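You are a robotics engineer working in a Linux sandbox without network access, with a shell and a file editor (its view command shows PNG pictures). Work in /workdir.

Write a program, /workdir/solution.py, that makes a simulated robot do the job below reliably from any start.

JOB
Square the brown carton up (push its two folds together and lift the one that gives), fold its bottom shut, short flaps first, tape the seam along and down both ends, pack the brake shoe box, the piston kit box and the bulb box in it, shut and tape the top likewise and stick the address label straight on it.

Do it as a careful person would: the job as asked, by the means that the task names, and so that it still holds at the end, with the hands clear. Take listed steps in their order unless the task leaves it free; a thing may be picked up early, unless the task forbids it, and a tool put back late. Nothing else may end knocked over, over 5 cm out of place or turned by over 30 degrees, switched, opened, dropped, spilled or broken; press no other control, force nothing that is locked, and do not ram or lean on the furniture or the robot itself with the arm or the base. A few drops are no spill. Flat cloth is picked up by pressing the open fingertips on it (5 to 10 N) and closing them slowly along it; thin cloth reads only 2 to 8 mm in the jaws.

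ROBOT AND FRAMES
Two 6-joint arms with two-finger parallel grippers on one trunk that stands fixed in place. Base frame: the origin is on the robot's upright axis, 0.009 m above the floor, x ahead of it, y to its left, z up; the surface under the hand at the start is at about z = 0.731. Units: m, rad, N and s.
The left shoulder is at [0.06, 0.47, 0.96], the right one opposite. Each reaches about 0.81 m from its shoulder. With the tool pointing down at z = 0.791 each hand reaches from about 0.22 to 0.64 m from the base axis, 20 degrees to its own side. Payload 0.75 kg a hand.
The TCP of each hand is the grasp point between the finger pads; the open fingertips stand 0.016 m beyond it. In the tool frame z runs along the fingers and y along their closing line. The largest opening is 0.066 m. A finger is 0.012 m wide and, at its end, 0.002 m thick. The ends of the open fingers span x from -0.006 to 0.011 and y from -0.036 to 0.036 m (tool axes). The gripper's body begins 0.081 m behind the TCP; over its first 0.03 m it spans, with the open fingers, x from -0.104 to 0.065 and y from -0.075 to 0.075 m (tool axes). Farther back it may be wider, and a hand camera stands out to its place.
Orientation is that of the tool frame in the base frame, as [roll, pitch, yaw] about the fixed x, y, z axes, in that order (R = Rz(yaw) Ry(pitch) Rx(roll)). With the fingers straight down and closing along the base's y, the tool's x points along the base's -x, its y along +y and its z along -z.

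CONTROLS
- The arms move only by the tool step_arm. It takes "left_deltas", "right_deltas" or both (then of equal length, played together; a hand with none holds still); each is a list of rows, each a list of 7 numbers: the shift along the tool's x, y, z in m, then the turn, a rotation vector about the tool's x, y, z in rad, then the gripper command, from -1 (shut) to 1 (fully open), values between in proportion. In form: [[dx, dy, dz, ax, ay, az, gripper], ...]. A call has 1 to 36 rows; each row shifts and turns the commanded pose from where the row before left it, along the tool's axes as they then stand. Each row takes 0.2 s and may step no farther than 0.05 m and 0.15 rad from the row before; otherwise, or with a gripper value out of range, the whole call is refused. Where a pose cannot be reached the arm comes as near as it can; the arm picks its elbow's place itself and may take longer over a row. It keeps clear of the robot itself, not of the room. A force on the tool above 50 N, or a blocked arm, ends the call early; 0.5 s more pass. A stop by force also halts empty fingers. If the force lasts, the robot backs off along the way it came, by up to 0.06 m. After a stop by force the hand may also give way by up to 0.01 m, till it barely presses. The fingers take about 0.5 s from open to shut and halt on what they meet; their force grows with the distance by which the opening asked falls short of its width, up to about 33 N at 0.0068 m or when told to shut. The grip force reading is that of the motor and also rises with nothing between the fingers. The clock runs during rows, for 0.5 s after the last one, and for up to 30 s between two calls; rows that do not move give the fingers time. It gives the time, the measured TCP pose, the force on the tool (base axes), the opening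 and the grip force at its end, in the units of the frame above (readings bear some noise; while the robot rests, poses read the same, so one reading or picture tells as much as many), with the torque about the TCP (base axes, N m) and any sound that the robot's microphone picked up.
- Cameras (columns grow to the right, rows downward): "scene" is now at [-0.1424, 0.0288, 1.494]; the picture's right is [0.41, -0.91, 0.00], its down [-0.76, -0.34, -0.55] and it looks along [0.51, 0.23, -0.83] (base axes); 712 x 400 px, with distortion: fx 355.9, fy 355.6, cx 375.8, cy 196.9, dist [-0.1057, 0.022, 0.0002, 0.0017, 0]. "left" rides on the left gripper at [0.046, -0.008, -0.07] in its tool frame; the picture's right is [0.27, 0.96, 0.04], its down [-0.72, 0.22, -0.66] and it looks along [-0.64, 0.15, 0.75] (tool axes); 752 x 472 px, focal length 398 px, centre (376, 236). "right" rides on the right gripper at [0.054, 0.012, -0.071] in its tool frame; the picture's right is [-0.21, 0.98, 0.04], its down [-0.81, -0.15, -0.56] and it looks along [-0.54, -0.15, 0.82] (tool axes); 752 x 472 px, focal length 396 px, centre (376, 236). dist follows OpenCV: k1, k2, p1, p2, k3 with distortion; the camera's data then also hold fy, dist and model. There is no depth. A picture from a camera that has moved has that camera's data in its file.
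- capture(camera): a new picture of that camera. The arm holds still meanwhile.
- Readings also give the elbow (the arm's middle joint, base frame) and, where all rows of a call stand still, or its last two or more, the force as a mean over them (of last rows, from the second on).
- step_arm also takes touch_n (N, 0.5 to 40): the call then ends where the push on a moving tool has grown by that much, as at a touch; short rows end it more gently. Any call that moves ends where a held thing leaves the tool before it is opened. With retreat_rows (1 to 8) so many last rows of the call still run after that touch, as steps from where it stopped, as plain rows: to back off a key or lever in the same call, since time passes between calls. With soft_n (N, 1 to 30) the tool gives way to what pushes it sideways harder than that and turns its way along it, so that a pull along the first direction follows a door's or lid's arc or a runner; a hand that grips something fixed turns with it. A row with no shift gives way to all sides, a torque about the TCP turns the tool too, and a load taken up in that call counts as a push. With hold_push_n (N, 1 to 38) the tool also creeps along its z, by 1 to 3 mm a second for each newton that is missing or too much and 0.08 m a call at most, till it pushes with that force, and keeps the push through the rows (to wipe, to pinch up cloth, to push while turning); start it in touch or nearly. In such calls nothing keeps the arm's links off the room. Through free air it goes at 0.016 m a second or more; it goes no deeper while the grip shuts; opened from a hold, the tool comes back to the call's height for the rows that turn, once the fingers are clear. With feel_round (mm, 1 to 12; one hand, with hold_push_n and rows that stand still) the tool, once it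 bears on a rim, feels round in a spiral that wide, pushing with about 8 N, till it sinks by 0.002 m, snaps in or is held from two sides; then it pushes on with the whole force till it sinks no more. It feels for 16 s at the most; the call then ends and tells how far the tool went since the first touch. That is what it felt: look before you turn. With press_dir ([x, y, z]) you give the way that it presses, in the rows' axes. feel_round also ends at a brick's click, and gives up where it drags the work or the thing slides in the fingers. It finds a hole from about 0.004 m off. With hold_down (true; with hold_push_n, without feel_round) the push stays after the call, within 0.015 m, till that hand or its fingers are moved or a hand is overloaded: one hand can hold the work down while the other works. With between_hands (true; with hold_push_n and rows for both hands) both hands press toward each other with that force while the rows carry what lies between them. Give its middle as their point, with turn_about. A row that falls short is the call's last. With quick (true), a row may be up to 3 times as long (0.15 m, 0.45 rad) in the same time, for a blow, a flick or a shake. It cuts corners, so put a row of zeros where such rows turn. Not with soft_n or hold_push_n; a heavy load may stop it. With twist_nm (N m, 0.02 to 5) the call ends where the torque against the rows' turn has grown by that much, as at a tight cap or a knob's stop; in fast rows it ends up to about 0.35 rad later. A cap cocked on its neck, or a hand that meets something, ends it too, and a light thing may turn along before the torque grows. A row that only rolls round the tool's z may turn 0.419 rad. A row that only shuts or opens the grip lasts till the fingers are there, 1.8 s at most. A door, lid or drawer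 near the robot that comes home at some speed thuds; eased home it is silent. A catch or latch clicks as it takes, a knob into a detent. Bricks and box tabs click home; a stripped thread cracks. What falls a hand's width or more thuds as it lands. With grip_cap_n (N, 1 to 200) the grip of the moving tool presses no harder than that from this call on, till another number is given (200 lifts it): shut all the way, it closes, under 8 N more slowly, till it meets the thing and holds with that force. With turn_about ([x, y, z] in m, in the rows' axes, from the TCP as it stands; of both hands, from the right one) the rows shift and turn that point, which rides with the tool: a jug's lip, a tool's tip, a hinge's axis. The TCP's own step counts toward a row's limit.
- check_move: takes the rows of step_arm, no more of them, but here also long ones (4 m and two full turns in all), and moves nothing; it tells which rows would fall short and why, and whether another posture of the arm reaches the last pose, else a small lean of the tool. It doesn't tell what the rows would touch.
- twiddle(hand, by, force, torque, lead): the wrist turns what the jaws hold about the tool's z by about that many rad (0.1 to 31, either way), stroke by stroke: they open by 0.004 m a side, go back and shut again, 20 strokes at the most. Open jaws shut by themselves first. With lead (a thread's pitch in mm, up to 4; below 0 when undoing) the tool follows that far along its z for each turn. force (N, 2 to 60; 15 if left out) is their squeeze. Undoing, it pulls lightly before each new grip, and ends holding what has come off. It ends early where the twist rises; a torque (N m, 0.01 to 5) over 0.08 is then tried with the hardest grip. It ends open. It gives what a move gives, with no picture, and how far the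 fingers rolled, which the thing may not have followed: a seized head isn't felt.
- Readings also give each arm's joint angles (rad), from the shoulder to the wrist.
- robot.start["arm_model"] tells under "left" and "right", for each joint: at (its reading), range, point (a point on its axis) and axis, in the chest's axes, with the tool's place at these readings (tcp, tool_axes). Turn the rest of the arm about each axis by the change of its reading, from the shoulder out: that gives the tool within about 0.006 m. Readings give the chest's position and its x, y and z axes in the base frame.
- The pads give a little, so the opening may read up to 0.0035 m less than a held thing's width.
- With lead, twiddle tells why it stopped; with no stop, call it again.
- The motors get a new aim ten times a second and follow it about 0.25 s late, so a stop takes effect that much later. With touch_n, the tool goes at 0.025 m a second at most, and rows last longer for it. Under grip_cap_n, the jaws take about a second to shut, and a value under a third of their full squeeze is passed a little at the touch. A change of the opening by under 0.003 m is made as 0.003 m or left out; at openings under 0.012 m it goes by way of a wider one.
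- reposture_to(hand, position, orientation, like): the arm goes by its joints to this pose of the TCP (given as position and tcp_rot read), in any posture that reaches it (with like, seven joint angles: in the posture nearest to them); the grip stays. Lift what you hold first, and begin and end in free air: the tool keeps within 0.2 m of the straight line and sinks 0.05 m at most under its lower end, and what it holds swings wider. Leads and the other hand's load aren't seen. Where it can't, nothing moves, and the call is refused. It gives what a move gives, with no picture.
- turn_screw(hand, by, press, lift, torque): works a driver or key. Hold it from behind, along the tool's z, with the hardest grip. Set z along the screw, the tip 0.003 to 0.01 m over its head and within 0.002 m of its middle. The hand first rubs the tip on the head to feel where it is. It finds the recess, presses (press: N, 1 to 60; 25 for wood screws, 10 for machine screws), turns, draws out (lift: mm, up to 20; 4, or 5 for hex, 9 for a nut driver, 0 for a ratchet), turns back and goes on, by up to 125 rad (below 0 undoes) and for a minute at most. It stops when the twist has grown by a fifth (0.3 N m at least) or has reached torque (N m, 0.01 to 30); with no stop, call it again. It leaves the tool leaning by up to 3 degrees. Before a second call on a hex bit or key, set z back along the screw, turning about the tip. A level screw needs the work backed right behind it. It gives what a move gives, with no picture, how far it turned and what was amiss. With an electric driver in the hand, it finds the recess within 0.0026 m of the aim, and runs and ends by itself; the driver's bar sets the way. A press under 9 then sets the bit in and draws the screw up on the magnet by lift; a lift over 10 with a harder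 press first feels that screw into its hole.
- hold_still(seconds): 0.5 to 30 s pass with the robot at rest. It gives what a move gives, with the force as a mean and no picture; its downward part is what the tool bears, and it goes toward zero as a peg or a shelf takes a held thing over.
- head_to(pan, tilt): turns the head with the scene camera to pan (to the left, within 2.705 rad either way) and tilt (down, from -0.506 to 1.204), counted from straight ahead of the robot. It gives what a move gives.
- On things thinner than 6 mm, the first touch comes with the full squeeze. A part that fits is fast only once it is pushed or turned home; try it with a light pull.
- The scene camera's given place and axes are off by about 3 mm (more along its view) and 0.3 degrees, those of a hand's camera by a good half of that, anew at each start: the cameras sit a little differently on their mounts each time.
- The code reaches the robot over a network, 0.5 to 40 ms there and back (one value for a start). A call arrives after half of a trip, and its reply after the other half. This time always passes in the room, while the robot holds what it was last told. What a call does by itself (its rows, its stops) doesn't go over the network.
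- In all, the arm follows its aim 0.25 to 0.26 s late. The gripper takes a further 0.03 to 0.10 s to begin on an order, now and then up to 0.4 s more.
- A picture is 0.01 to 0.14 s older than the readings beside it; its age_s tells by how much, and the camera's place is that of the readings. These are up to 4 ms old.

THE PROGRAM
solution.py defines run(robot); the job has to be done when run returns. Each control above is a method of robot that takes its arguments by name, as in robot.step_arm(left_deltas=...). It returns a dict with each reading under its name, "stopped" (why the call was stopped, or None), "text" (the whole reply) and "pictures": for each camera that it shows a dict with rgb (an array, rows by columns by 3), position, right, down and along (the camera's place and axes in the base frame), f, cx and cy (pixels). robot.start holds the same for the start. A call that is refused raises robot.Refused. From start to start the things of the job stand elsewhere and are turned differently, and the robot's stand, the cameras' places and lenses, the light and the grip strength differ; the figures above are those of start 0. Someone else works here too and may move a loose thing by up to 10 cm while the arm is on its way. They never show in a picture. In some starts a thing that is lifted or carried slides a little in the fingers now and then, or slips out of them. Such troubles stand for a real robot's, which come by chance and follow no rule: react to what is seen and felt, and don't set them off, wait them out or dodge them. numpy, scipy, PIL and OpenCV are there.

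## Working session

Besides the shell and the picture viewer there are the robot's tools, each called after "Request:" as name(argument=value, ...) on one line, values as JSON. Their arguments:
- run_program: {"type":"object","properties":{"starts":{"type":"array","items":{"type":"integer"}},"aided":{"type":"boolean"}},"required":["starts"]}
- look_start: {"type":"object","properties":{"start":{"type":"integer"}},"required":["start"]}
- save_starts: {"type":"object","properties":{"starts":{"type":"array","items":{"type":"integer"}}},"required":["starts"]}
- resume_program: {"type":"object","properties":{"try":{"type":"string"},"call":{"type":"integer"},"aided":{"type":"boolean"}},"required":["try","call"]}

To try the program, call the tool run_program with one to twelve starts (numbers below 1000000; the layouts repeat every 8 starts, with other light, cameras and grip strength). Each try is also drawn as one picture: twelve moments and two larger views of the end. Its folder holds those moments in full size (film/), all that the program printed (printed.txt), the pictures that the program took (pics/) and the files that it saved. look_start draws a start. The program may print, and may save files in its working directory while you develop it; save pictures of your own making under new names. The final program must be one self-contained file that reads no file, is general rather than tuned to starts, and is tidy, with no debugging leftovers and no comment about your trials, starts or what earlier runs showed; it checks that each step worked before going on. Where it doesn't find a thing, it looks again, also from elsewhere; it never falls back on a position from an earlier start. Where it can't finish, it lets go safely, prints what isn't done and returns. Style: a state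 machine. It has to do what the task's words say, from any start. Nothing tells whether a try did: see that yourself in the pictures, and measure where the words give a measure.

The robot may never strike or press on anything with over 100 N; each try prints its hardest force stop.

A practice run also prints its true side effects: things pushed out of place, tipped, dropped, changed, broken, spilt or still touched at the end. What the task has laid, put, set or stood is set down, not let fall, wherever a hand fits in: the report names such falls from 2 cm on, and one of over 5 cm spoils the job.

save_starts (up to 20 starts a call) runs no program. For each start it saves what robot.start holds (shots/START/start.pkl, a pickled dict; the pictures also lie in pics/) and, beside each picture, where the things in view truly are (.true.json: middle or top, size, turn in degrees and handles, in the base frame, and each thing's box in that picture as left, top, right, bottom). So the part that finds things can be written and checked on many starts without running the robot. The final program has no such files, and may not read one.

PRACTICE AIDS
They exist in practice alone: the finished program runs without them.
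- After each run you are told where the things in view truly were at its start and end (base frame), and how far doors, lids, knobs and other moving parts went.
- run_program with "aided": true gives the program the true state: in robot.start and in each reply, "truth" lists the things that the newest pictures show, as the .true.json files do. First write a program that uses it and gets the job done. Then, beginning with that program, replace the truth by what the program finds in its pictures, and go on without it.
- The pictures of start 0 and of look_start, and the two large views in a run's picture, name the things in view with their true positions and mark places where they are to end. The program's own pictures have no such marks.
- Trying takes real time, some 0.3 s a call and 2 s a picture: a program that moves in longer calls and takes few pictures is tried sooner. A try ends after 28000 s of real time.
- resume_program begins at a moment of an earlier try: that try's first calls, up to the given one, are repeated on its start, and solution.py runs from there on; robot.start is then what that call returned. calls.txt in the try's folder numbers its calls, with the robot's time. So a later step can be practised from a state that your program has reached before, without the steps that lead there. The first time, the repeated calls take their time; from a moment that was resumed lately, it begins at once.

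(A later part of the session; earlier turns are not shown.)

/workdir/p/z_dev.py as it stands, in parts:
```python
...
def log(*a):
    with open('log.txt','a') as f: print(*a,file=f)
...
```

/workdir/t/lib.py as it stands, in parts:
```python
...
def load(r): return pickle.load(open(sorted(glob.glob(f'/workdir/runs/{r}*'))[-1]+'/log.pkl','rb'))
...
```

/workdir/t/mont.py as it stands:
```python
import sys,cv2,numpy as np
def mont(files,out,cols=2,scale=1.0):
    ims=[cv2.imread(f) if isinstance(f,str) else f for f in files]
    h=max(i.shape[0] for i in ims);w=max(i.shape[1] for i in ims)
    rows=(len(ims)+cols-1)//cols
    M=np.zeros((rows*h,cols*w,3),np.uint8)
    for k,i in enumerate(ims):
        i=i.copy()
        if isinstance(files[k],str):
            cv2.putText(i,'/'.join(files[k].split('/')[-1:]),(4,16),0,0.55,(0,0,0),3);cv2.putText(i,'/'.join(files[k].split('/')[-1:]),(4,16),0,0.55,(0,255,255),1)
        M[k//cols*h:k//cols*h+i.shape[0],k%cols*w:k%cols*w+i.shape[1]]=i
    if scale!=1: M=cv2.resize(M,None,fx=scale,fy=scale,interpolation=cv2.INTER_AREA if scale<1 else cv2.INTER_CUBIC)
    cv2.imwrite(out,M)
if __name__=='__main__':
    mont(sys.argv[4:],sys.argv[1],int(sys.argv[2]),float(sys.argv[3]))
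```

```bash
cd /workdir && sed -n 1,330p p/d_job.py
```

```text
# ---------------------------------------------------------------- the job

PARK = {hand: Pose(vec(0.33, -0.35 * SIDE[hand], 1.12), axes(-Z, -X)) for hand in HANDS}
VIEWPOINTS = ((0, 55, 0, 0.36), (-35, 55, 10, 0.3), (-30, 65, 80, 0.3), (0, 75, 130, 0.3), (20, 60, 60, 0.22), (35, 55, -10, 0.3),
              (30, 65, -80, 0.3), (0, 75, -130, 0.3), (-20, 60, -60, 0.22))
WORK_PLACE = ((0.385, 0.03), (-0.085, 0.03), (rad(-63), 0.05))
REST_PLACE = ((0.38, 0.05), (-0.08, 0.08), (rad(-75), 0.2))
PACK_PLACE = ((0.35, 0.05), (-0.04, 0.06), (rad(-90), 0.17))
FOLD_SPANS = ((0, 0.053), (0.01, 0.036), (-0.01, 0.036), (0.018, 0.02), (-0.018, 0.02))
SQUEEZE, BOX_BITE = 0.01, 0.02


def clamp(middle, yaw, roll_deg, dips_deg, clearance, gap=0.043):
    """Both hands' fingertips on the end walls; they hold only while the dips stay under about 16 degrees."""
    along = level(yaw)
    up, poses = turn(along, rad(roll_deg)) @ Z, {}
    for hand, dip in zip(HANDS, rad(dips_deg)):
        inward = -SIDE[hand] * along
        spot = middle - inward * (LENGTH / 2 + CARD + clearance + 0.006 * abs(sin(dip)))
        poses[hand] = fingertips(spot, axes(inward * cos(dip) - up * sin(dip), -up), gap)
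    return poses


def pinch(carton, hand, side, angle_deg, gap=None):
    """The hand at its own end of a long flap that stands at that angle."""
    flap = carton.flap(side, rad(angle_deg))
    inward = -SIDE[hand] * carton.R[:, 0]
    R = axes(inward * cos(rad(22)) - flap.R[:, 2] * sin(rad(22)), -flap.R[:, 2])
    return fingertips(flap.at(0, 0, 0.048) - inward * (LENGTH / 2 - 0.022), R, gap)


def gun_grip(gun, gap=None):
    """The right hand on the handle, a little askew if the wrist could not turn far enough otherwise."""
    return roomiest('right', [Pose(gun.at(*GUN_GRIP), turn(Z, skew) @ gun.R @ GUN_IN_HAND, gap) for skew in rad([0, 4, -4, 8, -8])], [])


def gun_hand(lid, along, height, lean_deg):
    """The right hand's pose for a place of the roller; the handle leans by lean_deg the way the gun travels."""
    u, lean = lid.R[:, 0], rad(lean_deg)
    gun = np.column_stack([u * sin(lean) - Z * cos(lean), u * cos(lean) + Z * sin(lean), -lid.R[:, 1]])
    return Pose(lid.at(along, 0, height) + gun @ (GUN_GRIP - GUN_ROLLER), gun @ GUN_IN_HAND)


def steady(lid, up):
    """The left hand on the lid's far corner, out of the gun's way."""
    away = lid.R @ level(rad(112))
    return fingertips(lid.at(-0.092, 0.058, up), axes(dipped(-away, 55), np.cross(Z, away)), 0)


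def viewing(hand, target, aside_deg, dip_deg, roll_deg, away):
    """The hand pose from which its camera sees a target above the fingers."""
    sight = dipped(level(heading(target - SHOULDER[hand]) + SIDE[hand] * rad(aside_deg)), dip_deg)
    R = turn(sight, SIDE[hand] * rad(roll_deg)) @ axes(sight, -Z) @ turn(Y, rad(28))
    return Pose(target - sight * away - R @ vec(0.05, 0, -0.07), R, WIDE)


def box_grip(box, way, lean_deg, from_end=0.036, dip_deg=65):
    """The left hand across a box, dipped along it one way or the other and leaning toward the robot."""
    (length, width, height), along = box.size, box.R[:, 0] * way * -np.sign(box.R[1, 0])
    lean = rad(lean_deg) * np.sign(np.cross(Z, along) @ (box.p - SHOULDER['left']))
    jut = (BOX_BITE + width / 2 * abs(sin(lean))) * np.tan(lean)
    top = Pose(box.p + along * (length / 2 - from_end) + Z * height, turn(along, lean))
    gap = width * cos(lean) + abs(jut) + 0.016
    return top @ fingertips(-Z * BOX_BITE - np.cross(Z, along) * jut / 2, axes(dipped(along, dip_deg), -along), gap, x=0)


def box_slot(carton, slot, size, height):
    """The left hand with a box at a height over its place: slots 1 and -1 are at the carton's ends, 0 between them."""
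    w = carton.R[:, 1]
    lean, aside = mix((rad(12), 0), (rad(18) * slot, 0.059 * slot), np.interp(height, [0.06, 0.18], [1, 0]))
    spot = carton.at(aside, 0.026, 1.5 * CARD - HEIGHT / 2 + height + size[2] - BOX_BITE + abs(sin(lean)) * size[1] / 2)
    return fingertips(spot, turn(w, -lean) @ axes(dipped(w, 65), -w), x=0)


class Job:
    """A state machine: each state is a method that does one step, checks it and names the next state."""

    def __init__(self, robot):
        self.arms = Arms(robot)
        self.eyes = Eyes(robot, self.arms)
        self.state = 'survey'
        self.upright = False
        self.table = self.carton = self.gun = self.label = None
        self.boxes = []

    def run(self):
        while self.state != 'done':
            checkpoint(self)  #D
            self.state = getattr(self, self.state)()
        checkpoint(self)  #D

    def look(self):
        self.carton = self.eyes.follow(self.carton)
        return self.carton

    def inspect(self, hand, thing, away=0.24):
        """Looks at a thing closely with a hand's camera."""
        poses = [viewing(hand, thing.p, 0, dip_deg, 0, away) for dip_deg in (70, 60, 50, 40, 33)]
        self.arms.swing(**{hand: roomiest(hand, poses, self.blocks() + self.carton.blocks(), 0.02)})
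        return self.eyes.follow(thing, hand)

    def blocks(self, but=None):
        return [block for thing in (self.gun, self.label, *self.boxes) if thing is not but for block in thing.blocks()]

    def survey(self):
        arms, eyes = self.arms, self.eyes
        arms.reply = arms.robot.head_to(pan=0, tilt=0.95)
        for hand in HANDS:
            arms.take_up(hand)
        arms.swing(**PARK)
        views = [eyes.view()]
        carton = eyes.find_carton(views[0])
        for hand in HANDS:
            for viewpoint in VIEWPOINTS:
                pose = viewing(hand, carton.at(SIDE[hand] * 0.06, 0, 0), *viewpoint)
                if spare_reach(hand, pose) > 0.02 and joint_room(best_posture(hand, [pose])) > 0.1:
                    arms.swing(**{hand: pose})
                    views.append(eyes.view(hand))
            arms.swing(**{hand: PARK[hand]})
        views.append(eyes.view())
        self.carton, shares = eyes.calibrate(views, carton)
        self.table, self.gun, self.label, self.boxes = eyes.find_rest(views[-1], self.carton)
        return 'square'

    def square(self):
        """Pushes the folds together, lifts the right one and takes it well past upright, since the card springs back."""
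        arms, carton, blocks = self.arms, self.look(), self.blocks()
        u, foot = carton.R[:, 0], carton.wall(NEAR).at(0, -CARD / 2, 0)

        def at_fold(hand, along, height, tilt_deg, aside, gap):
            outward = SIDE[hand] * u
            spot = foot + outward * LENGTH / 2 + u * along + np.cross(Z, u) * aside + Z * height
            return fingertips(spot, axes(dipped(-outward, 90 - tilt_deg), outward), gap, x=-0.004)

        spans = {hand: max(FOLD_SPANS, key=lambda span: min(0.003, room(hand, at_fold(hand, along, 0.008, 22, *span), blocks)))
                 for hand, along in zip(HANDS, (-0.005, WIDTH + 0.005))}

        def left(angle_deg, slide, off=0.0, up=0.0):
            along, height = np.interp(angle_deg, [24, 78], [-0.005, slide]), np.interp(angle_deg, [14, 24, 50, 100], [0.003, 0.011, 0.018, 0.022])
            return at_fold('left', along - off, height + up, np.interp(angle_deg, [18, 40, 65, 102], [18, 30, 37, 57]), *spans['left'])

        def right(angle_deg, slide, off=0.0, up=0.0):
            along, height = WIDTH * level(rad(angle_deg))[:2] + 0.002 * level(rad(angle_deg / 2))[:2]
            along += np.interp(angle_deg, [24, 78], [-0.008, slide])
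            tilt_deg = np.interp(angle_deg, [60, 90, 105, 135], [25, 10, 0, -12]) - np.interp(off, [0, 0.011], [0, 5])
            return at_fold('right', along + off, CARD + height + up, tilt_deg, *spans['right'])

        slide = max(np.arange(0.06, 0.151, 0.01), key=lambda slide: min(0.005, room('left', left(102, slide, 0.012), blocks), room('right', right(135, slide), [])))
        log(spans, slide)  #D

        def opened(angle_deg, share=1.0, hands=HANDS, behind=0.0):
            angle = rad(angle_deg)
            push = share * np.interp(angle_deg, [12, 24, 50], [20, 10, 7])
            force = -u * (push * cos(angle) + 1.5 * sin(angle)) - Z * push * sin(angle)
            poses = {'left': (left(angle_deg, slide), -u * (force @ u)), 'right': (right(angle_deg, slide - behind), force)}
            return {hand: arms.pressing(hand, *poses[hand]) for hand in hands}

        arms.swing(left=[left(0, 0, 0, 0.08), left(102, slide)], right=right(2.7, 0, 0.011, 0.07))
        arms.line(0.01, left(0, 0), right(2.7, 0, 0.011), rest=2)
        up = 0
        for off in (0.007, 0.003, -0.002):
            up += 0.7 * (right(2.7, 0).p - arms.pose('right').p)[2]
            arms.line(0.005, right=right(2.7, 0, off, up))
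        arms.sweep(lambda s: opened(2.7, s), 10)
        arms.sweep(lambda s: opened(2.7 + 12.3 * s), 7)
        note('up')  #D
        arms.sweep(lambda s: opened(15 + 65 * s), 30)
        note('80')  #D
        behind = (left(80, slide).p - arms.pose('left').p) @ u
        arms.sweep(lambda s: opened(80 + 22 * s, behind=behind * s), 12)
        note('102', 'scene', behind)  #D
        arms.line(0.004, left(102, slide, 0.012))
        note('off')  #D
        arms.line(0.01, left(102, slide, 0.03, 0.06))
        arms.line(0.025, left(40, slide, 0.17, 0.2))
        note('gone')  #D
        arms.sweep(lambda s: opened(102 + 34 * s, hands=['right'], behind=behind), 16)
        note('136')  #D
        arms.sweep(lambda s: {'right': right(136 - 30 * s, slide - behind, 0, 0.035 * s)}, 14, rest=4)
        arms.line(0.025, right=right(60, slide, 0, 0.12))
        arms.swing(**PARK)
        self.carton = carton.varied(vec(*u * slide, 0, rad(81), 0, 0, 0, 0, 0))
        return 'stand'

    def stand(self):
        self.carry(WORK_PLACE, (0, 13, 13, 0.033), (-90, -8, -13, 0.012), self.work_needs)
        return 'true_up'

    def true_up(self):
        """Squeezes the ends square, as the short flaps jam in a tube that is a few degrees out."""
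        arms, carton = self.arms, self.look()

        def hands(clearance, up=0.0):
            return clamp(carton.at(0, 0, 0.01 + up), heading(carton.R[:, 0]), 0, (10, 10), clearance, WIDE)

        arms.swing(**hands(0.04, 0.1))
        arms.line(**hands(0.015))
        arms.line(0.003, **hands(0))
        arms.line(0.003, **{hand: arms.pressing(hand, pose, -SIDE[hand] * carton.R[:, 0] * 8) for hand, pose in hands(0).items()}, rest=3)
        note('true')  #D
        arms.line(0.003, **hands(0))
        arms.line(0.005, **hands(0.02))
        arms.line(**hands(0.04, 0.1))
        arms.swing(**PARK)
        self.carton = replace(carton, shape=vec(np.pi / 2, *carton.shape[1:]))
        return 'fold_short'

    def work_needs(self, carton):
        turning = clamp(carton.at(0, 0.03, 0), heading(carton.R[:, 0]), 60, (12, 12), 0.01)
        return [('left', steady(carton.lid(), 0.03)), *({} if self.upright else turning).items()]

    def free_place(self, carton, place, needs):
        """The carton set down as near to a place as leaves room for it and for the hands' poses that needs() lists."""
        blocks = self.blocks()
        wish, play = np.array(place).T
        foot = np.min(np.vstack(carton.solids())[:, 2])
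        carton = carton.varied(vec(*wish[:2] - carton.p[:2], self.table.p[2] - foot, wish[2] - heading(carton.R[:, 0])))

        def merit(change):
            moved = carton.varied(change)
            hull, = moved.blocks()
            margins = [min(distance(hull, block), distance(block, hull)) for block in blocks]
            margins.append((moved.p - self.table.p) @ self.table.R[:, 0] - 0.025)
            margins += [room(hand, pose, blocks) for hand, pose in needs(moved)]
            return -np.sum(np.minimum(np.array(margins) - 0.02, 0) ** 2) - 0.02 * norm(change * (1, 1, 1, 0.15)) ** 2

        steps = np.linspace(-1, 1, 7)
        return carton.varied(max((np.insert(play * (x, y, yaw), 2, 0) for x in steps for y in steps for yaw in steps[::3]), key=merit))

    def carry(self, place, first, last, needs=lambda carton: []):
        """Takes the carton between both hands and sets it down near a place, rolled as the hands roll.

        first and last hold the hands' roll, their two dips and the grip's height over the carton's middle."""
        arms, carton = self.arms, self.look()
        quarter = turn(carton.R[:, 0], rad(last[0] - first[0]))
        lever = Z * first[3] + quarter[2] * last[3]
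        corners = np.vstack(carton.solids()) - carton.p - lever
        goal = self.free_place(replace(carton, R=quarter @ carton.R), place, lambda moved: [
            *needs(moved), *clamp(moved.at(*carton.R.T @ lever), heading(moved.R[:, 0]), last[0], last[1:3], 0.01).items()])

        def hands(s, clearance, lift=0.0):
            middle, yaw, roll, *dips = mix(*[(end.at(*carton.R.T @ lever), heading(end.R[:, 0]), *grip[:3])
                                             for end, grip in ((carton, first), (goal, last))], s)
            middle[2] = self.table.p[2] + lift - np.min(corners @ turn(carton.R[:, 0], rad(roll - first[0]))[2])
            return clamp(middle, yaw, roll, dips, clearance)

        arms.swing(**{hand: [hands(0, 0.04, 0.1)[hand], hands(0.5, 0)[hand], hands(1, 0)[hand]] for hand in HANDS})
        arms.line(**hands(0, 0.012))
        arms.line(0.004, **hands(0, -SQUEEZE))
        arms.line(0.006, **hands(0, -SQUEEZE, 0.028))
        note('lifted')  #D
        arms.sweep(lambda s: hands(s, -SQUEEZE, 0.028), 24)
        note('moved')  #D
        arms.line(0.005, **hands(1, -SQUEEZE, 0.002))
        arms.line(0.005, **hands(1, 0.015, 0.002))
        arms.line(**hands(1, 0.03, 0.14))
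        arms.swing(**PARK)
        self.carton = goal

    def fold_short(self):
        arms, carton = self.arms, self.look()
        u, w = carton.R[:, 0], carton.R[:, 1]
        wrist_bent = level(heading(carton.wall(LEFT).p - SHOULDER['left']) + rad(5))

        def push(angle_deg, off=0.0, up=0.0):
            dip_deg, poses = np.interp(angle_deg, [0, 50, 90, 145], [8, 45, 62, 80]), {}
            for hand, side, inward in (('left', LEFT, wrist_bent), ('right', RIGHT, -u)):
                flap, R = carton.flap(side, rad(angle_deg)), turn(u, rad(9)) @ axes(dipped(inward, dip_deg), -w)
                pose = fingertips(flap.at(0, -CARD / 2 - off, 0.045) + w * 0.012 + Z * up, R, 0)
                poses[hand] = arms.pressing(hand, pose, flap.R[:, 1] * (0 if off else 3))
            return poses

        arms.swing(**{hand: [push(0, 0.05, 0.02)[hand], push(90)[hand], push(140)[hand]] for hand in HANDS})
        arms.line(**push(0, 0.01))
        arms.line(0.004, **push(0))
        most = 130 if self.upright else 142
        for a, b in ((0, 35), (35, 65), (65, 100), (100, most)):
            arms.sweep(lambda s: push(a + (b - a) * s), 11)
            note(b)  #D
        arms.sweep(lambda s: push(most - (most - 65) * s, 0.01 * s), 12)
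        arms.line(**push(45, 0.03, 0.08))
        arms.swing(**PARK)
        self.carton = carton.folded(0, 68, 0, 68)
        return 'fold_far'

    def fold_far(self):
        arms, carton = self.arms, self.look()
        lid, start = carton.lid(), carton.flap_deg(FAR)
        u, w = carton.R[:, 0], carton.R[:, 1]

        def hold(up):
            return fingertips(lid.at(-0.052, 0.012, up - 0.016), turn(u, rad(14)) @ axes(dipped(-u, 67), -w), WIDE, y=0.035)

        def roll(a, b):
            arms.sweep(lambda s: {'left': pinch(carton, 'left', FAR, a + (b - a) * s)}, 1 + int(abs(b - a) / 4))

        grip = pinch(carton, 'left', FAR, start, 0.04)
        arms.swing(left=[grip.back(0.08).moved(Z * 0.03), grip, pinch(carton, 'left', FAR, 80)], right=hold(0.14))
        arms.line(left=grip.back(0.05))
        arms.line(left=grip, right=hold(0.06))
        arms.jaws('left', 0, 15)
        arms.line(0.005, right=hold(0))
        note('held')  #D
        roll(start, 44)
        note('44')  #D
        arms.line(0.01, right=hold(0.14))
        roll(44, 76)
        arms.swing(right=PARK['right'])
        self.carton = carton.folded(0, 88, 70, 88)
        return 'fold_near'

    def fold_near(self):
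        arms, carton = self.arms, self.look()
        start = carton.flap_deg(NEAR)

        def push(angle_deg, force, off=0.0):
            flap, R = carton.flap(NEAR, rad(angle_deg)), axes(dipped(carton.R[:, 1], 45 + angle_deg / 7), -carton.R[:, 0])
            return arms.pressing('right', fingertips(flap.at(-0.03, -CARD / 2 - off, 0.047), R, 0), flap.R[:, 1] * force)

        arms.swing(right=[push(start, 0, 0.05).moved(Z * 0.06), push(90, 0)])
        arms.line(right=push(start, 0, 0.012))
        arms.line(0.005, right=push(start, 3))
        arms.sweep(lambda s: {'right': push(start + (90 - start) * s, 4)}, 18)
        arms.line(0.004, right=push(90, 9))
        note('near')  #D
        held, crease = arms.goal('left'), carton.flap(FAR, 0).p
        arms.sweep(lambda s: {'left': nudge(vec(0, 0, 0, *carton.R[:, 0] * rad(-38 * s)), crease) @ held}, 10)
        arms.jaws('left', 0.03)
        arms.line(left=arms.goal('left').back(0.07))
        arms.line(left=arms.goal('left').moved(Z * 0.06))
```

```bash
cd /workdir && sed -n 331,560p p/d_job.py; cat mk2 ed.py LD t/v.py
```

```text
        self.carton = carton.folded(90, 90, 35, 90)
        return 'hold_flaps'

    def hold_flaps(self):
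        """The left hand presses the far flap down again and spreads its fingers over the seam, which frees the right."""
        arms, carton = self.arms, self.look()
        u, start = carton.R[:, 0], carton.flap_deg(FAR)

        def push(angle_deg, force, off=0.0, gap=0.0, lean_deg=12):
            flap, R = carton.flap(FAR, rad(angle_deg)), turn(u, rad(-lean_deg)) @ axes(dipped(u, 62), -Z)
            pose = fingertips(flap.at(0.05, -CARD / 2 - off, 0.047), R, gap, x=0.009, y=gap / 2 + 0.001)
            return arms.pressing('left', pose, flap.R[:, 1] * force)

        arms.swing(left=push(start, 0, 0.012).back(0.08))
        arms.line(left=push(start, 0, 0.012))
        arms.line(0.005, push(start, 1))
        arms.sweep(lambda s: {'left': push(start + (90 - start) * s, 1 + 4 * s)}, 11)
        note('pinned')  #D
        arms.sweep(lambda s: {'left': push(90, 5, 0, 0.052 * s)}, 8)
        note('open')  #D
        arms.line(0.004, push(90, 14, 0, 0.052, 0))
        note('pressed')  #D
        arms.line(0.01, right=arms.pose('right').back(0.05).moved(u * 0.02))
        arms.swing(right=arms.aim['right'] - vec(0.6, 0.1, 0, 0, 0, 0))
        arms.swing(right=PARK['right'])
        self.carton = carton.folded(90, 90, 90, 90)
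        return 'take_gun'

    def take_gun(self):
        self.gun = self.inspect('right', self.eyes.follow(self.gun), 0.3)
        arms, grip = self.arms, gun_grip(self.gun, 0.05)
        arms.swing(right=grip.back(0.2))
        arms.line(right=grip.back(0.05))
        arms.line(0.01, right=grip)
        arms.jaws('right', 0)
        note('grip')  #D
        arms.line(0.008, right=replace(grip, gap=0).back(0.04))
        arms.line(right=replace(grip, gap=0).back(0.25))
        return 'tape'

    def tape(self):
        arms, carton = self.arms, self.look()
        lid, u = carton.lid(), carton.R[:, 0]
        end, top = LENGTH / 2 + CARD + ROLLER_RADIUS, ROLLER_RADIUS
        bias, now = np.zeros(2), [end + 0.03, 0.03, -25, 0, 0]

        def at(along, height, lean_deg, push_u, push_z):
            along, height = vec(along, height) + bias
            pose = arms.pressing('right', gun_hand(lid, along, height, lean_deg), u * push_u + Z * push_z, lid.at(along, 0, height))
            return {'right': arms.pressing('right', pose, Z * GUN_WEIGHT, pose.at(*GUN_IN_HAND @ -GUN_GRIP))}

        def roll(*key, step=0.005, rest=1, feel=None):
            count = 1 + int(max(norm(np.subtract(key, now)[:2]) / step, abs(key[2] - now[2]) / 3))
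            arms.sweep(lambda s: at(*mix(now, key, s)), count, rest)
            now[:] = key
            roller = lid.R.T @ (arms.pose('right').at(*GUN_IN_HAND @ (GUN_ROLLER - GUN_GRIP)) - lid.p)
            if feel is not None:
                bias[feel] = np.clip(roller[2 * feel] - key[feel], -0.015, 0.015)
            note(I_([key[0]*1000, key[1]*1000, *key[2:]]), 'scene', 'roller', I_(roller * 1000), 'e', I_((arms.aim['right'] - arms.joints('right')) * 1000))  #D
            return roller[::2] - bias

        arms.swing(right=[gun_hand(lid, *now[:3]), gun_hand(lid, end, -0.045, -30), gun_hand(lid, 0, 0, 10), gun_hand(lid, -end, -0.045, 52)])
        roll(end + 0.015, -0.048, -30, 0, 0, step=0.015)
        arms.heard = ''
        for force in (5, 7, 8, 9, 10):
            roll(end, -0.048, -30, -force, 0, rest=3, feel=0)
            if 'rip' in arms.heard:
                break
        force = max(force + 1, 8)
        roll(end, -0.048, -30, -force, 0, feel=0)
        roll(end, -0.027, -30, -force, 0, feel=0)
        roll(end, -0.005, -30, -force, 0, feel=0)
        for height in np.arange(0.005, 0.04, 0.005):
            along, risen = roll(end - 0.003, height, -30, -5, 0)
            if along < end - 0.008:
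                break
        bias[1] = risen - top
        roll(end - 0.016, top + 0.003, -29, -2, 0)
        roll(end - 0.024, top, -28, 0, -8, feel=1)
        roll(0.07, top, -15, 0, -10, feel=1)
        arms.line(0.01, left=arms.pose('left').moved(Z * 0.04 - u * 0.01))
        arms.swing(left=steady(lid, 0.03))
        arms.line(0.005, left=arms.pressing('left', steady(lid, 0), -Z * 15))
        note('hold')  #D
        roll(0, top, 8, 0, -10, feel=1)
        roll(-0.06, top, 25, 0, -10, feel=1)
        roll(-0.105, top, 40, 0, -8, feel=1)
        roll(-end - 0.004, top - 0.003, 48, 0, -5)
        roll(-end - 0.004, -0.015, 56, 0, 0)
        roll(-end, -0.017, 56, 5, 0, rest=3, feel=0)
        roll(-end, -0.017, 56, 8, 0, rest=3, feel=0)
        roll(-end, -0.035, 56, 8, 0, feel=0)
        roll(-end, -0.055, 56, 8, 0)
        roll(-end, -0.055, 35, 8, 0)
        roll(-end - 0.025, -0.05, 25, 0, 0)
        roll(-end - 0.04, 0.06, 15, 0, 0, step=0.012)
        roll(0.1, 0.1, 0, 0, 0, step=0.02)
        arms.line(0.01, left=steady(lid, 0.05))
        return 'put_gun'

    def put_gun(self):
        arms, grip = self.arms, gun_grip(self.gun)
        arms.swing(left=PARK['left'], right=grip.back(0.25))
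        arms.line(right=grip.back(0.04))
        arms.line(0.005, right=grip, rest=3)
        note('down')  #D
        arms.jaws('right', 0.05)
        arms.line(right=grip.back(0.2))
        arms.swing(right=PARK['right'])
        return 'take_label' if self.upright else 'tip_over'

    def tip_over(self):
        self.carry(REST_PLACE, (60, 12, 12, 0), (-30, 12, 12, 0.03),
                   lambda carton: clamp(carton.at(0, -0.036, -0.026), heading(carton.R[:, 0]), 80, (12, 12), 0.01).items())
        return 'set_upright'

    def set_upright(self):
        def needs(carton):
            carton = replace(carton, R=carton.R * (1, -1, -1))
            return [('left', box_slot(carton, slot, self.boxes[0].size, height)) for slot, height in ((0, 0.21), (0, 0.06), (-1, 0.06))]

        self.carry(PACK_PLACE, (80, 12, 12, 0.036), (-10, 13, 13, 0.026), needs)
        self.carton = Carton(self.carton.p, self.carton.R * (1, -1, -1), vec(np.pi - self.carton.shape[0], 0, 0, 0, 0, np.pi / 2))
        self.upright = True
        return 'pick_box'

    def pick_box(self):
        """Takes the nearest box; one that cannot be taken as it must be held in the carton is first brought closer."""
        self.boxes = sorted(map(self.eyes.follow, self.boxes), key=lambda box: box.p[0])
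        box = self.boxes[0] = self.inspect('left', self.boxes[0])
        arms, blocks = self.arms, self.blocks(but=box) + self.carton.blocks()

        def best(grips):
            return roomiest('left', [grip for grip in grips if grip.gap <= max(WIDE + 0.012, box.size[1] + 0.018)], blocks, 0.005)

        grip = best(box_grip(box, way, lean) for way in (1, -1) for lean in range(0, 21, 4))
        fetch = room('left', grip, blocks) < 0
        log('room', room('left', grip, blocks), grip.gap)  #D
        if fetch:
            grip = best(box_grip(box, way, lean, box.size[0] - 0.025, dip) for way in (1, -1) for lean in range(0, 29, 4) for dip in (65, 57, 50, 45))
        arms.swing(left=grip.back(0.09))
        arms.line(0.01, left=grip, rest=2)
        note('around', 'left')  #D
        arms.jaws('left', 0, 7.5)
        note('grip', 'left')  #D
        if fetch:
            nearer = level(heading(SHOULDER['left'] - box.p) + 0.3) * 0.09
            arms.line(0.006, left=arms.goal('left').moved(nearer + Z * 0.002))
            arms.jaws('left', WIDE)
            arms.line(0.01, left=arms.goal('left').back(0.09))
            arms.swing(left=PARK['left'])
            self.boxes[0] = box.varied(vec(*nearer, 0))
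            return 'pick_box'
        arms.line(0.008, left=arms.goal('left').back(0.03).moved(Z * 0.04))
        note('lifted', 'left')  #D
        return 'place_box'

    def place_box(self):
        arms, carton = self.arms, self.look()
        size, slot = self.boxes[0].size, (0, -1, 1)[len(self.boxes) - 1]

        def above(height):
            return box_slot(carton, slot, size, height)

        arms.swing(left=above(0.21).moved(carton.R @ vec(-0.25, 0.05, 0)))
        arms.line(left=above(0.21))
        note('over')  #D
        arms.sweep(lambda s: {'left': above(0.21 - 0.17 * s)}, 14)
        arms.line(0.005, left=above(0), rest=3)
        note('down')  #D
        arms.jaws('left', size[1] + 0.01)
        arms.sweep(lambda s: {'left': above(0.2 * s)}, 16)
        arms.line(left=above(0.21).moved(carton.R @ vec(-0.25, 0.05, 0)))
        note('out')  #D
        arms.swing(left=PARK['left'])
        self.boxes.pop(0)
        return 'pick_box' if self.boxes else 'shift'

    def shift(self):
        self.carry(WORK_PLACE, (0, 12, 12, 0.024), (0, 12, 12, 0), self.work_needs)
        return 'fold_short'

    def take_label(self):
        arms, label = self.arms, self.inspect('left', self.eyes.follow(self.label))
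        along = label.R[:, 0]
        grip = fingertips(label.at(0.014 - LABEL_LENGTH / 2, 0, 0), axes(dipped(along, 18), label.R[:, 1]), 0.02, x=0)
        arms.swing(left=grip.back(0.06).moved(Z * 0.1))
        arms.line(left=grip.back(0.04))
        arms.line(0.006, left=grip)
        arms.jaws('left', 0)
        grip = replace(grip, gap=0)
        arms.line(0.006, left=grip.moved(Z * 0.05 - along * 0.08))
        arms.line(0.01, left=grip.moved(Z * 0.14 - along * 0.13))
        return 'lay_label'

    def lay_label(self):
        arms, carton = self.arms, self.look()
        lid, u, w = carton.lid(), carton.R[:, 0], carton.R[:, 1]

        def left(angle_deg, gap=0.0):
            spot = lid.at(LABEL_LENGTH / 2 - 0.1 * cos(rad(angle_deg)), 0, 0.005 + 0.1 * sin(rad(angle_deg)))
            return fingertips(spot, axes(dipped(u, 22), w), gap, x=0)

        arms.swing(left=left(35).moved(Z * 0.04))
        arms.line(0.01, left=left(35).moved(Z * 0.01))
        arms.sweep(lambda s: {'left': left(35 * (1 - s))}, 15)
        arms.jaws('left', 0.008)
        arms.line(0.004, left=left(0, 0.008).moved(-u * 0.03))
        arms.line(left=left(0, 0.008).moved(-u * 0.08 + Z * 0.08))
        return 'rub_label'

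    def rub_label(self):
        arms, lid = self.arms, self.look().lid()
        spots = [fingertips(lid.at(along, 0, 0), axes(dipped(lid.R[:, 0], 50), -Z), 0.04, x=0.009) for along in np.linspace(0.047, -0.047, 6)]
        arms.swing(left=spots[-1].moved(Z * 0.06))
        for spot in spots:
            arms.line(left=spot.moved(Z * 0.012))
            arms.line(0.006, left=arms.pressing('left', spot, -Z * 9), rest=2)
            arms.line(0.01, left=spot.moved(Z * 0.015))
        arms.line(left=spots[-1].moved(Z * 0.08))
        arms.swing(**PARK)
        return 'done'


#!/usr/bin/env python3
# mk2 [-r RUN -i SAVE] [-state S] [-stop S] [-n count] [-w watch,..] [-q] [-final]
import argparse,glob,pickle,base64,re
ap=argparse.ArgumentParser()
for o in('-r','-state','-stop'): ap.add_argument(o)
ap.add_argument('-i',type=int,default=-1);ap.add_argument('-n',type=int,default=999);ap.add_argument('-w',default='brown carton');ap.add_argument('-q',action='store_true');ap.add_argument('-final',action='store_true')
a=ap.parse_args();F=sorted(glob.glob('/workdir/p/*.py'))
if a.final: s=''.join(l for f in F if 'dev' not in f for l in open(f) if not l.rstrip().endswith('#D')).rstrip()+'\n'
else:
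    D=dict(call=0,saved=None,state=a.state,stop=a.stop,count=a.n,watch=a.w.split(','),pics=not a.q,reply=None)
    if a.r:
        run=sorted(glob.glob('/workdir/runs/'+a.r+'*'))[-1];st,n,blob,r=pickle.load(open(run+'/saves.pkl','rb'))[0][a.i]
        D.update(call=n,saved=base64.b64encode(blob).decode());pickle.dump(r,open('/tmp/reply.pkl','wb'));print('resume',run.split('/')[-1],'call',n,st)
    s=''.join(open(f).read() for f in F)+f'DEV={D!r}\n'
open('/workdir/solution.py','w').write(s);compile(s,'solution.py','exec')
def ed(f,*pairs):
    f='/workdir/p/'+f;s=open(f).read()
    for a,b in zip(pairs[::2],pairs[1::2]):
        assert s.count(a)==1,(s.count(a),a);s=s.replace(a,b)
    open(f,'w').write(s)
def put(f,text):
    "replace the def (or class) that text begins with, up to the next one at the same level"
    import re
    f='/workdir/p/'+f;s=open(f).read();text=text.strip('\n');head=re.match(r' *(def|class) \w+[(:]',text).group(0);ind=len(head)-len(head.lstrip())
    assert s.count('\n'+head)==1,head
    i=s.index('\n'+head)+1;m=re.search(r'\n+(?=\n {0,%d}\S)'%ind,s[i:]);j=i+m.start() if m else len(s.rstrip('\n'))
    open(f,'w').write(s[:i]+text+s[j:])
#!/usr/bin/env python3
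# log with unchanged tokens dropped. LD [run] [-p keep positions]
import sys,glob,re
a=[x for x in sys.argv[1:] if x[0]!='-']
run=sorted(glob.glob('/workdir/runs/'+(a[0] if a else '')+'*'))[-1];last={}
for l in open(run+'/log.txt'):
    l=l.rstrip()
    if '|' in l:
        h,t=l.split('|',1);out=[]
        if '-p' not in sys.argv: h=re.sub(r' F\([^)]*\)','',re.sub(r' ([lr])\([^)]*\) lag',r' \1',h))
        for w in t.split():
            m=re.match(r'([a-z]{3}\(|sq|[bt][lrfb])(.*)',w)
            if m and re.search(r'\d',w):
                v=[int(x) for x in re.findall(r'-?\d+',w)];o=last.get(m.group(1))
                if o and len(o)==len(v) and max(abs(x-y) for x,y in zip(o,v))<=1: continue
                last[m.group(1)]=v
            out.append(w)
        l=h+'| '+' '.join(out)
    print(l[:260])
# view shots of the newest (or given) run: v.py [run] sel crop scale cols
import sys,glob,pickle,os,cv2,numpy as np,argparse
sys.path.insert(0,'/workdir/t')
from mont import mont
ap=argparse.ArgumentParser();ap.add_argument('-r');ap.add_argument('-i');ap.add_argument('-c');ap.add_argument('-s',type=float,default=1);ap.add_argument('-n',type=int,default=3);ap.add_argument('-l',action='store_true');ap.add_argument('-cam')
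a=ap.parse_args()
run=sorted(glob.glob('/workdir/runs/*'+(a.r or '')+'*'),key=os.path.getmtime)[-1]
if a.l and os.path.exists(run+'/log.txt'): print(open(run+'/log.txt').read())
L=list(enumerate(pickle.load(open(run+'/log.pkl','rb'))))
if a.cam: L=[l for l in L if l[1]['cam'] in a.cam]
if a.i: L=eval(f'L[{a.i}]') if ':' in a.i else [L[int(i)] for i in a.i.split(',')]
ims=[];size=None
for k,l in L:
    im=l['pic']['rgb'];im=(cv2.imdecode(im,1) if im.ndim==1 else im)[...,::-1].copy()
    if a.c:
        x,y,w,h=map(int,a.c.split(','))
        if l['cam']=='scene': im=im[y:y+h,x:x+w]
        size=(int(w*a.s),int(h*a.s))
    s=a.s if size is None else min(size[0]/im.shape[1],size[1]/im.shape[0])
    im=cv2.resize(im,None,fx=s,fy=s,interpolation=cv2.INTER_CUBIC if s>1 else cv2.INTER_AREA)
    for c,t in(((0,0,0),3),((0,255,255),1)): cv2.putText(im,f"{k} c{l.get('n')} {l['tag']}",(3,14),0,0.45,c,t)
    ims.append(im)
mont(ims,'/workdir/t/a.png',a.n)
```

```bash
cd /workdir && ls runs | tail -8 && python3 - <<'E'
import pickle,glob
for r in ('079_start12',):
    L=pickle.load(open('runs/'+r+'/log.pkl','rb'))
    for i,l in enumerate(L): 
        if l['cam']!='scene': print(i,l['cam'],l['tag'])
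    for l in L:
        for t in l['truth'] or []:
            if 'gun' in t['name']: T=t
        
    print(T)
E
python3 t/v.py -r 079 -cam right -i=0 -s 1.4 -n 1
```

```text
078_start10
078_start12
078_start15
078_start9
079_start12
080_start12
081_start12
082_start12
10 right look tape gun
{'name': 'red tape gun', 'centre': [0.399, -0.456, 0.774], 'size': [0.307, 0.125, 0.058], 'yaw': -46.0, 'tilt': 0, 'foot_top_z': [0.745, 0.803], 'handles': [[0.321, -0.401, 0.774]]}
```

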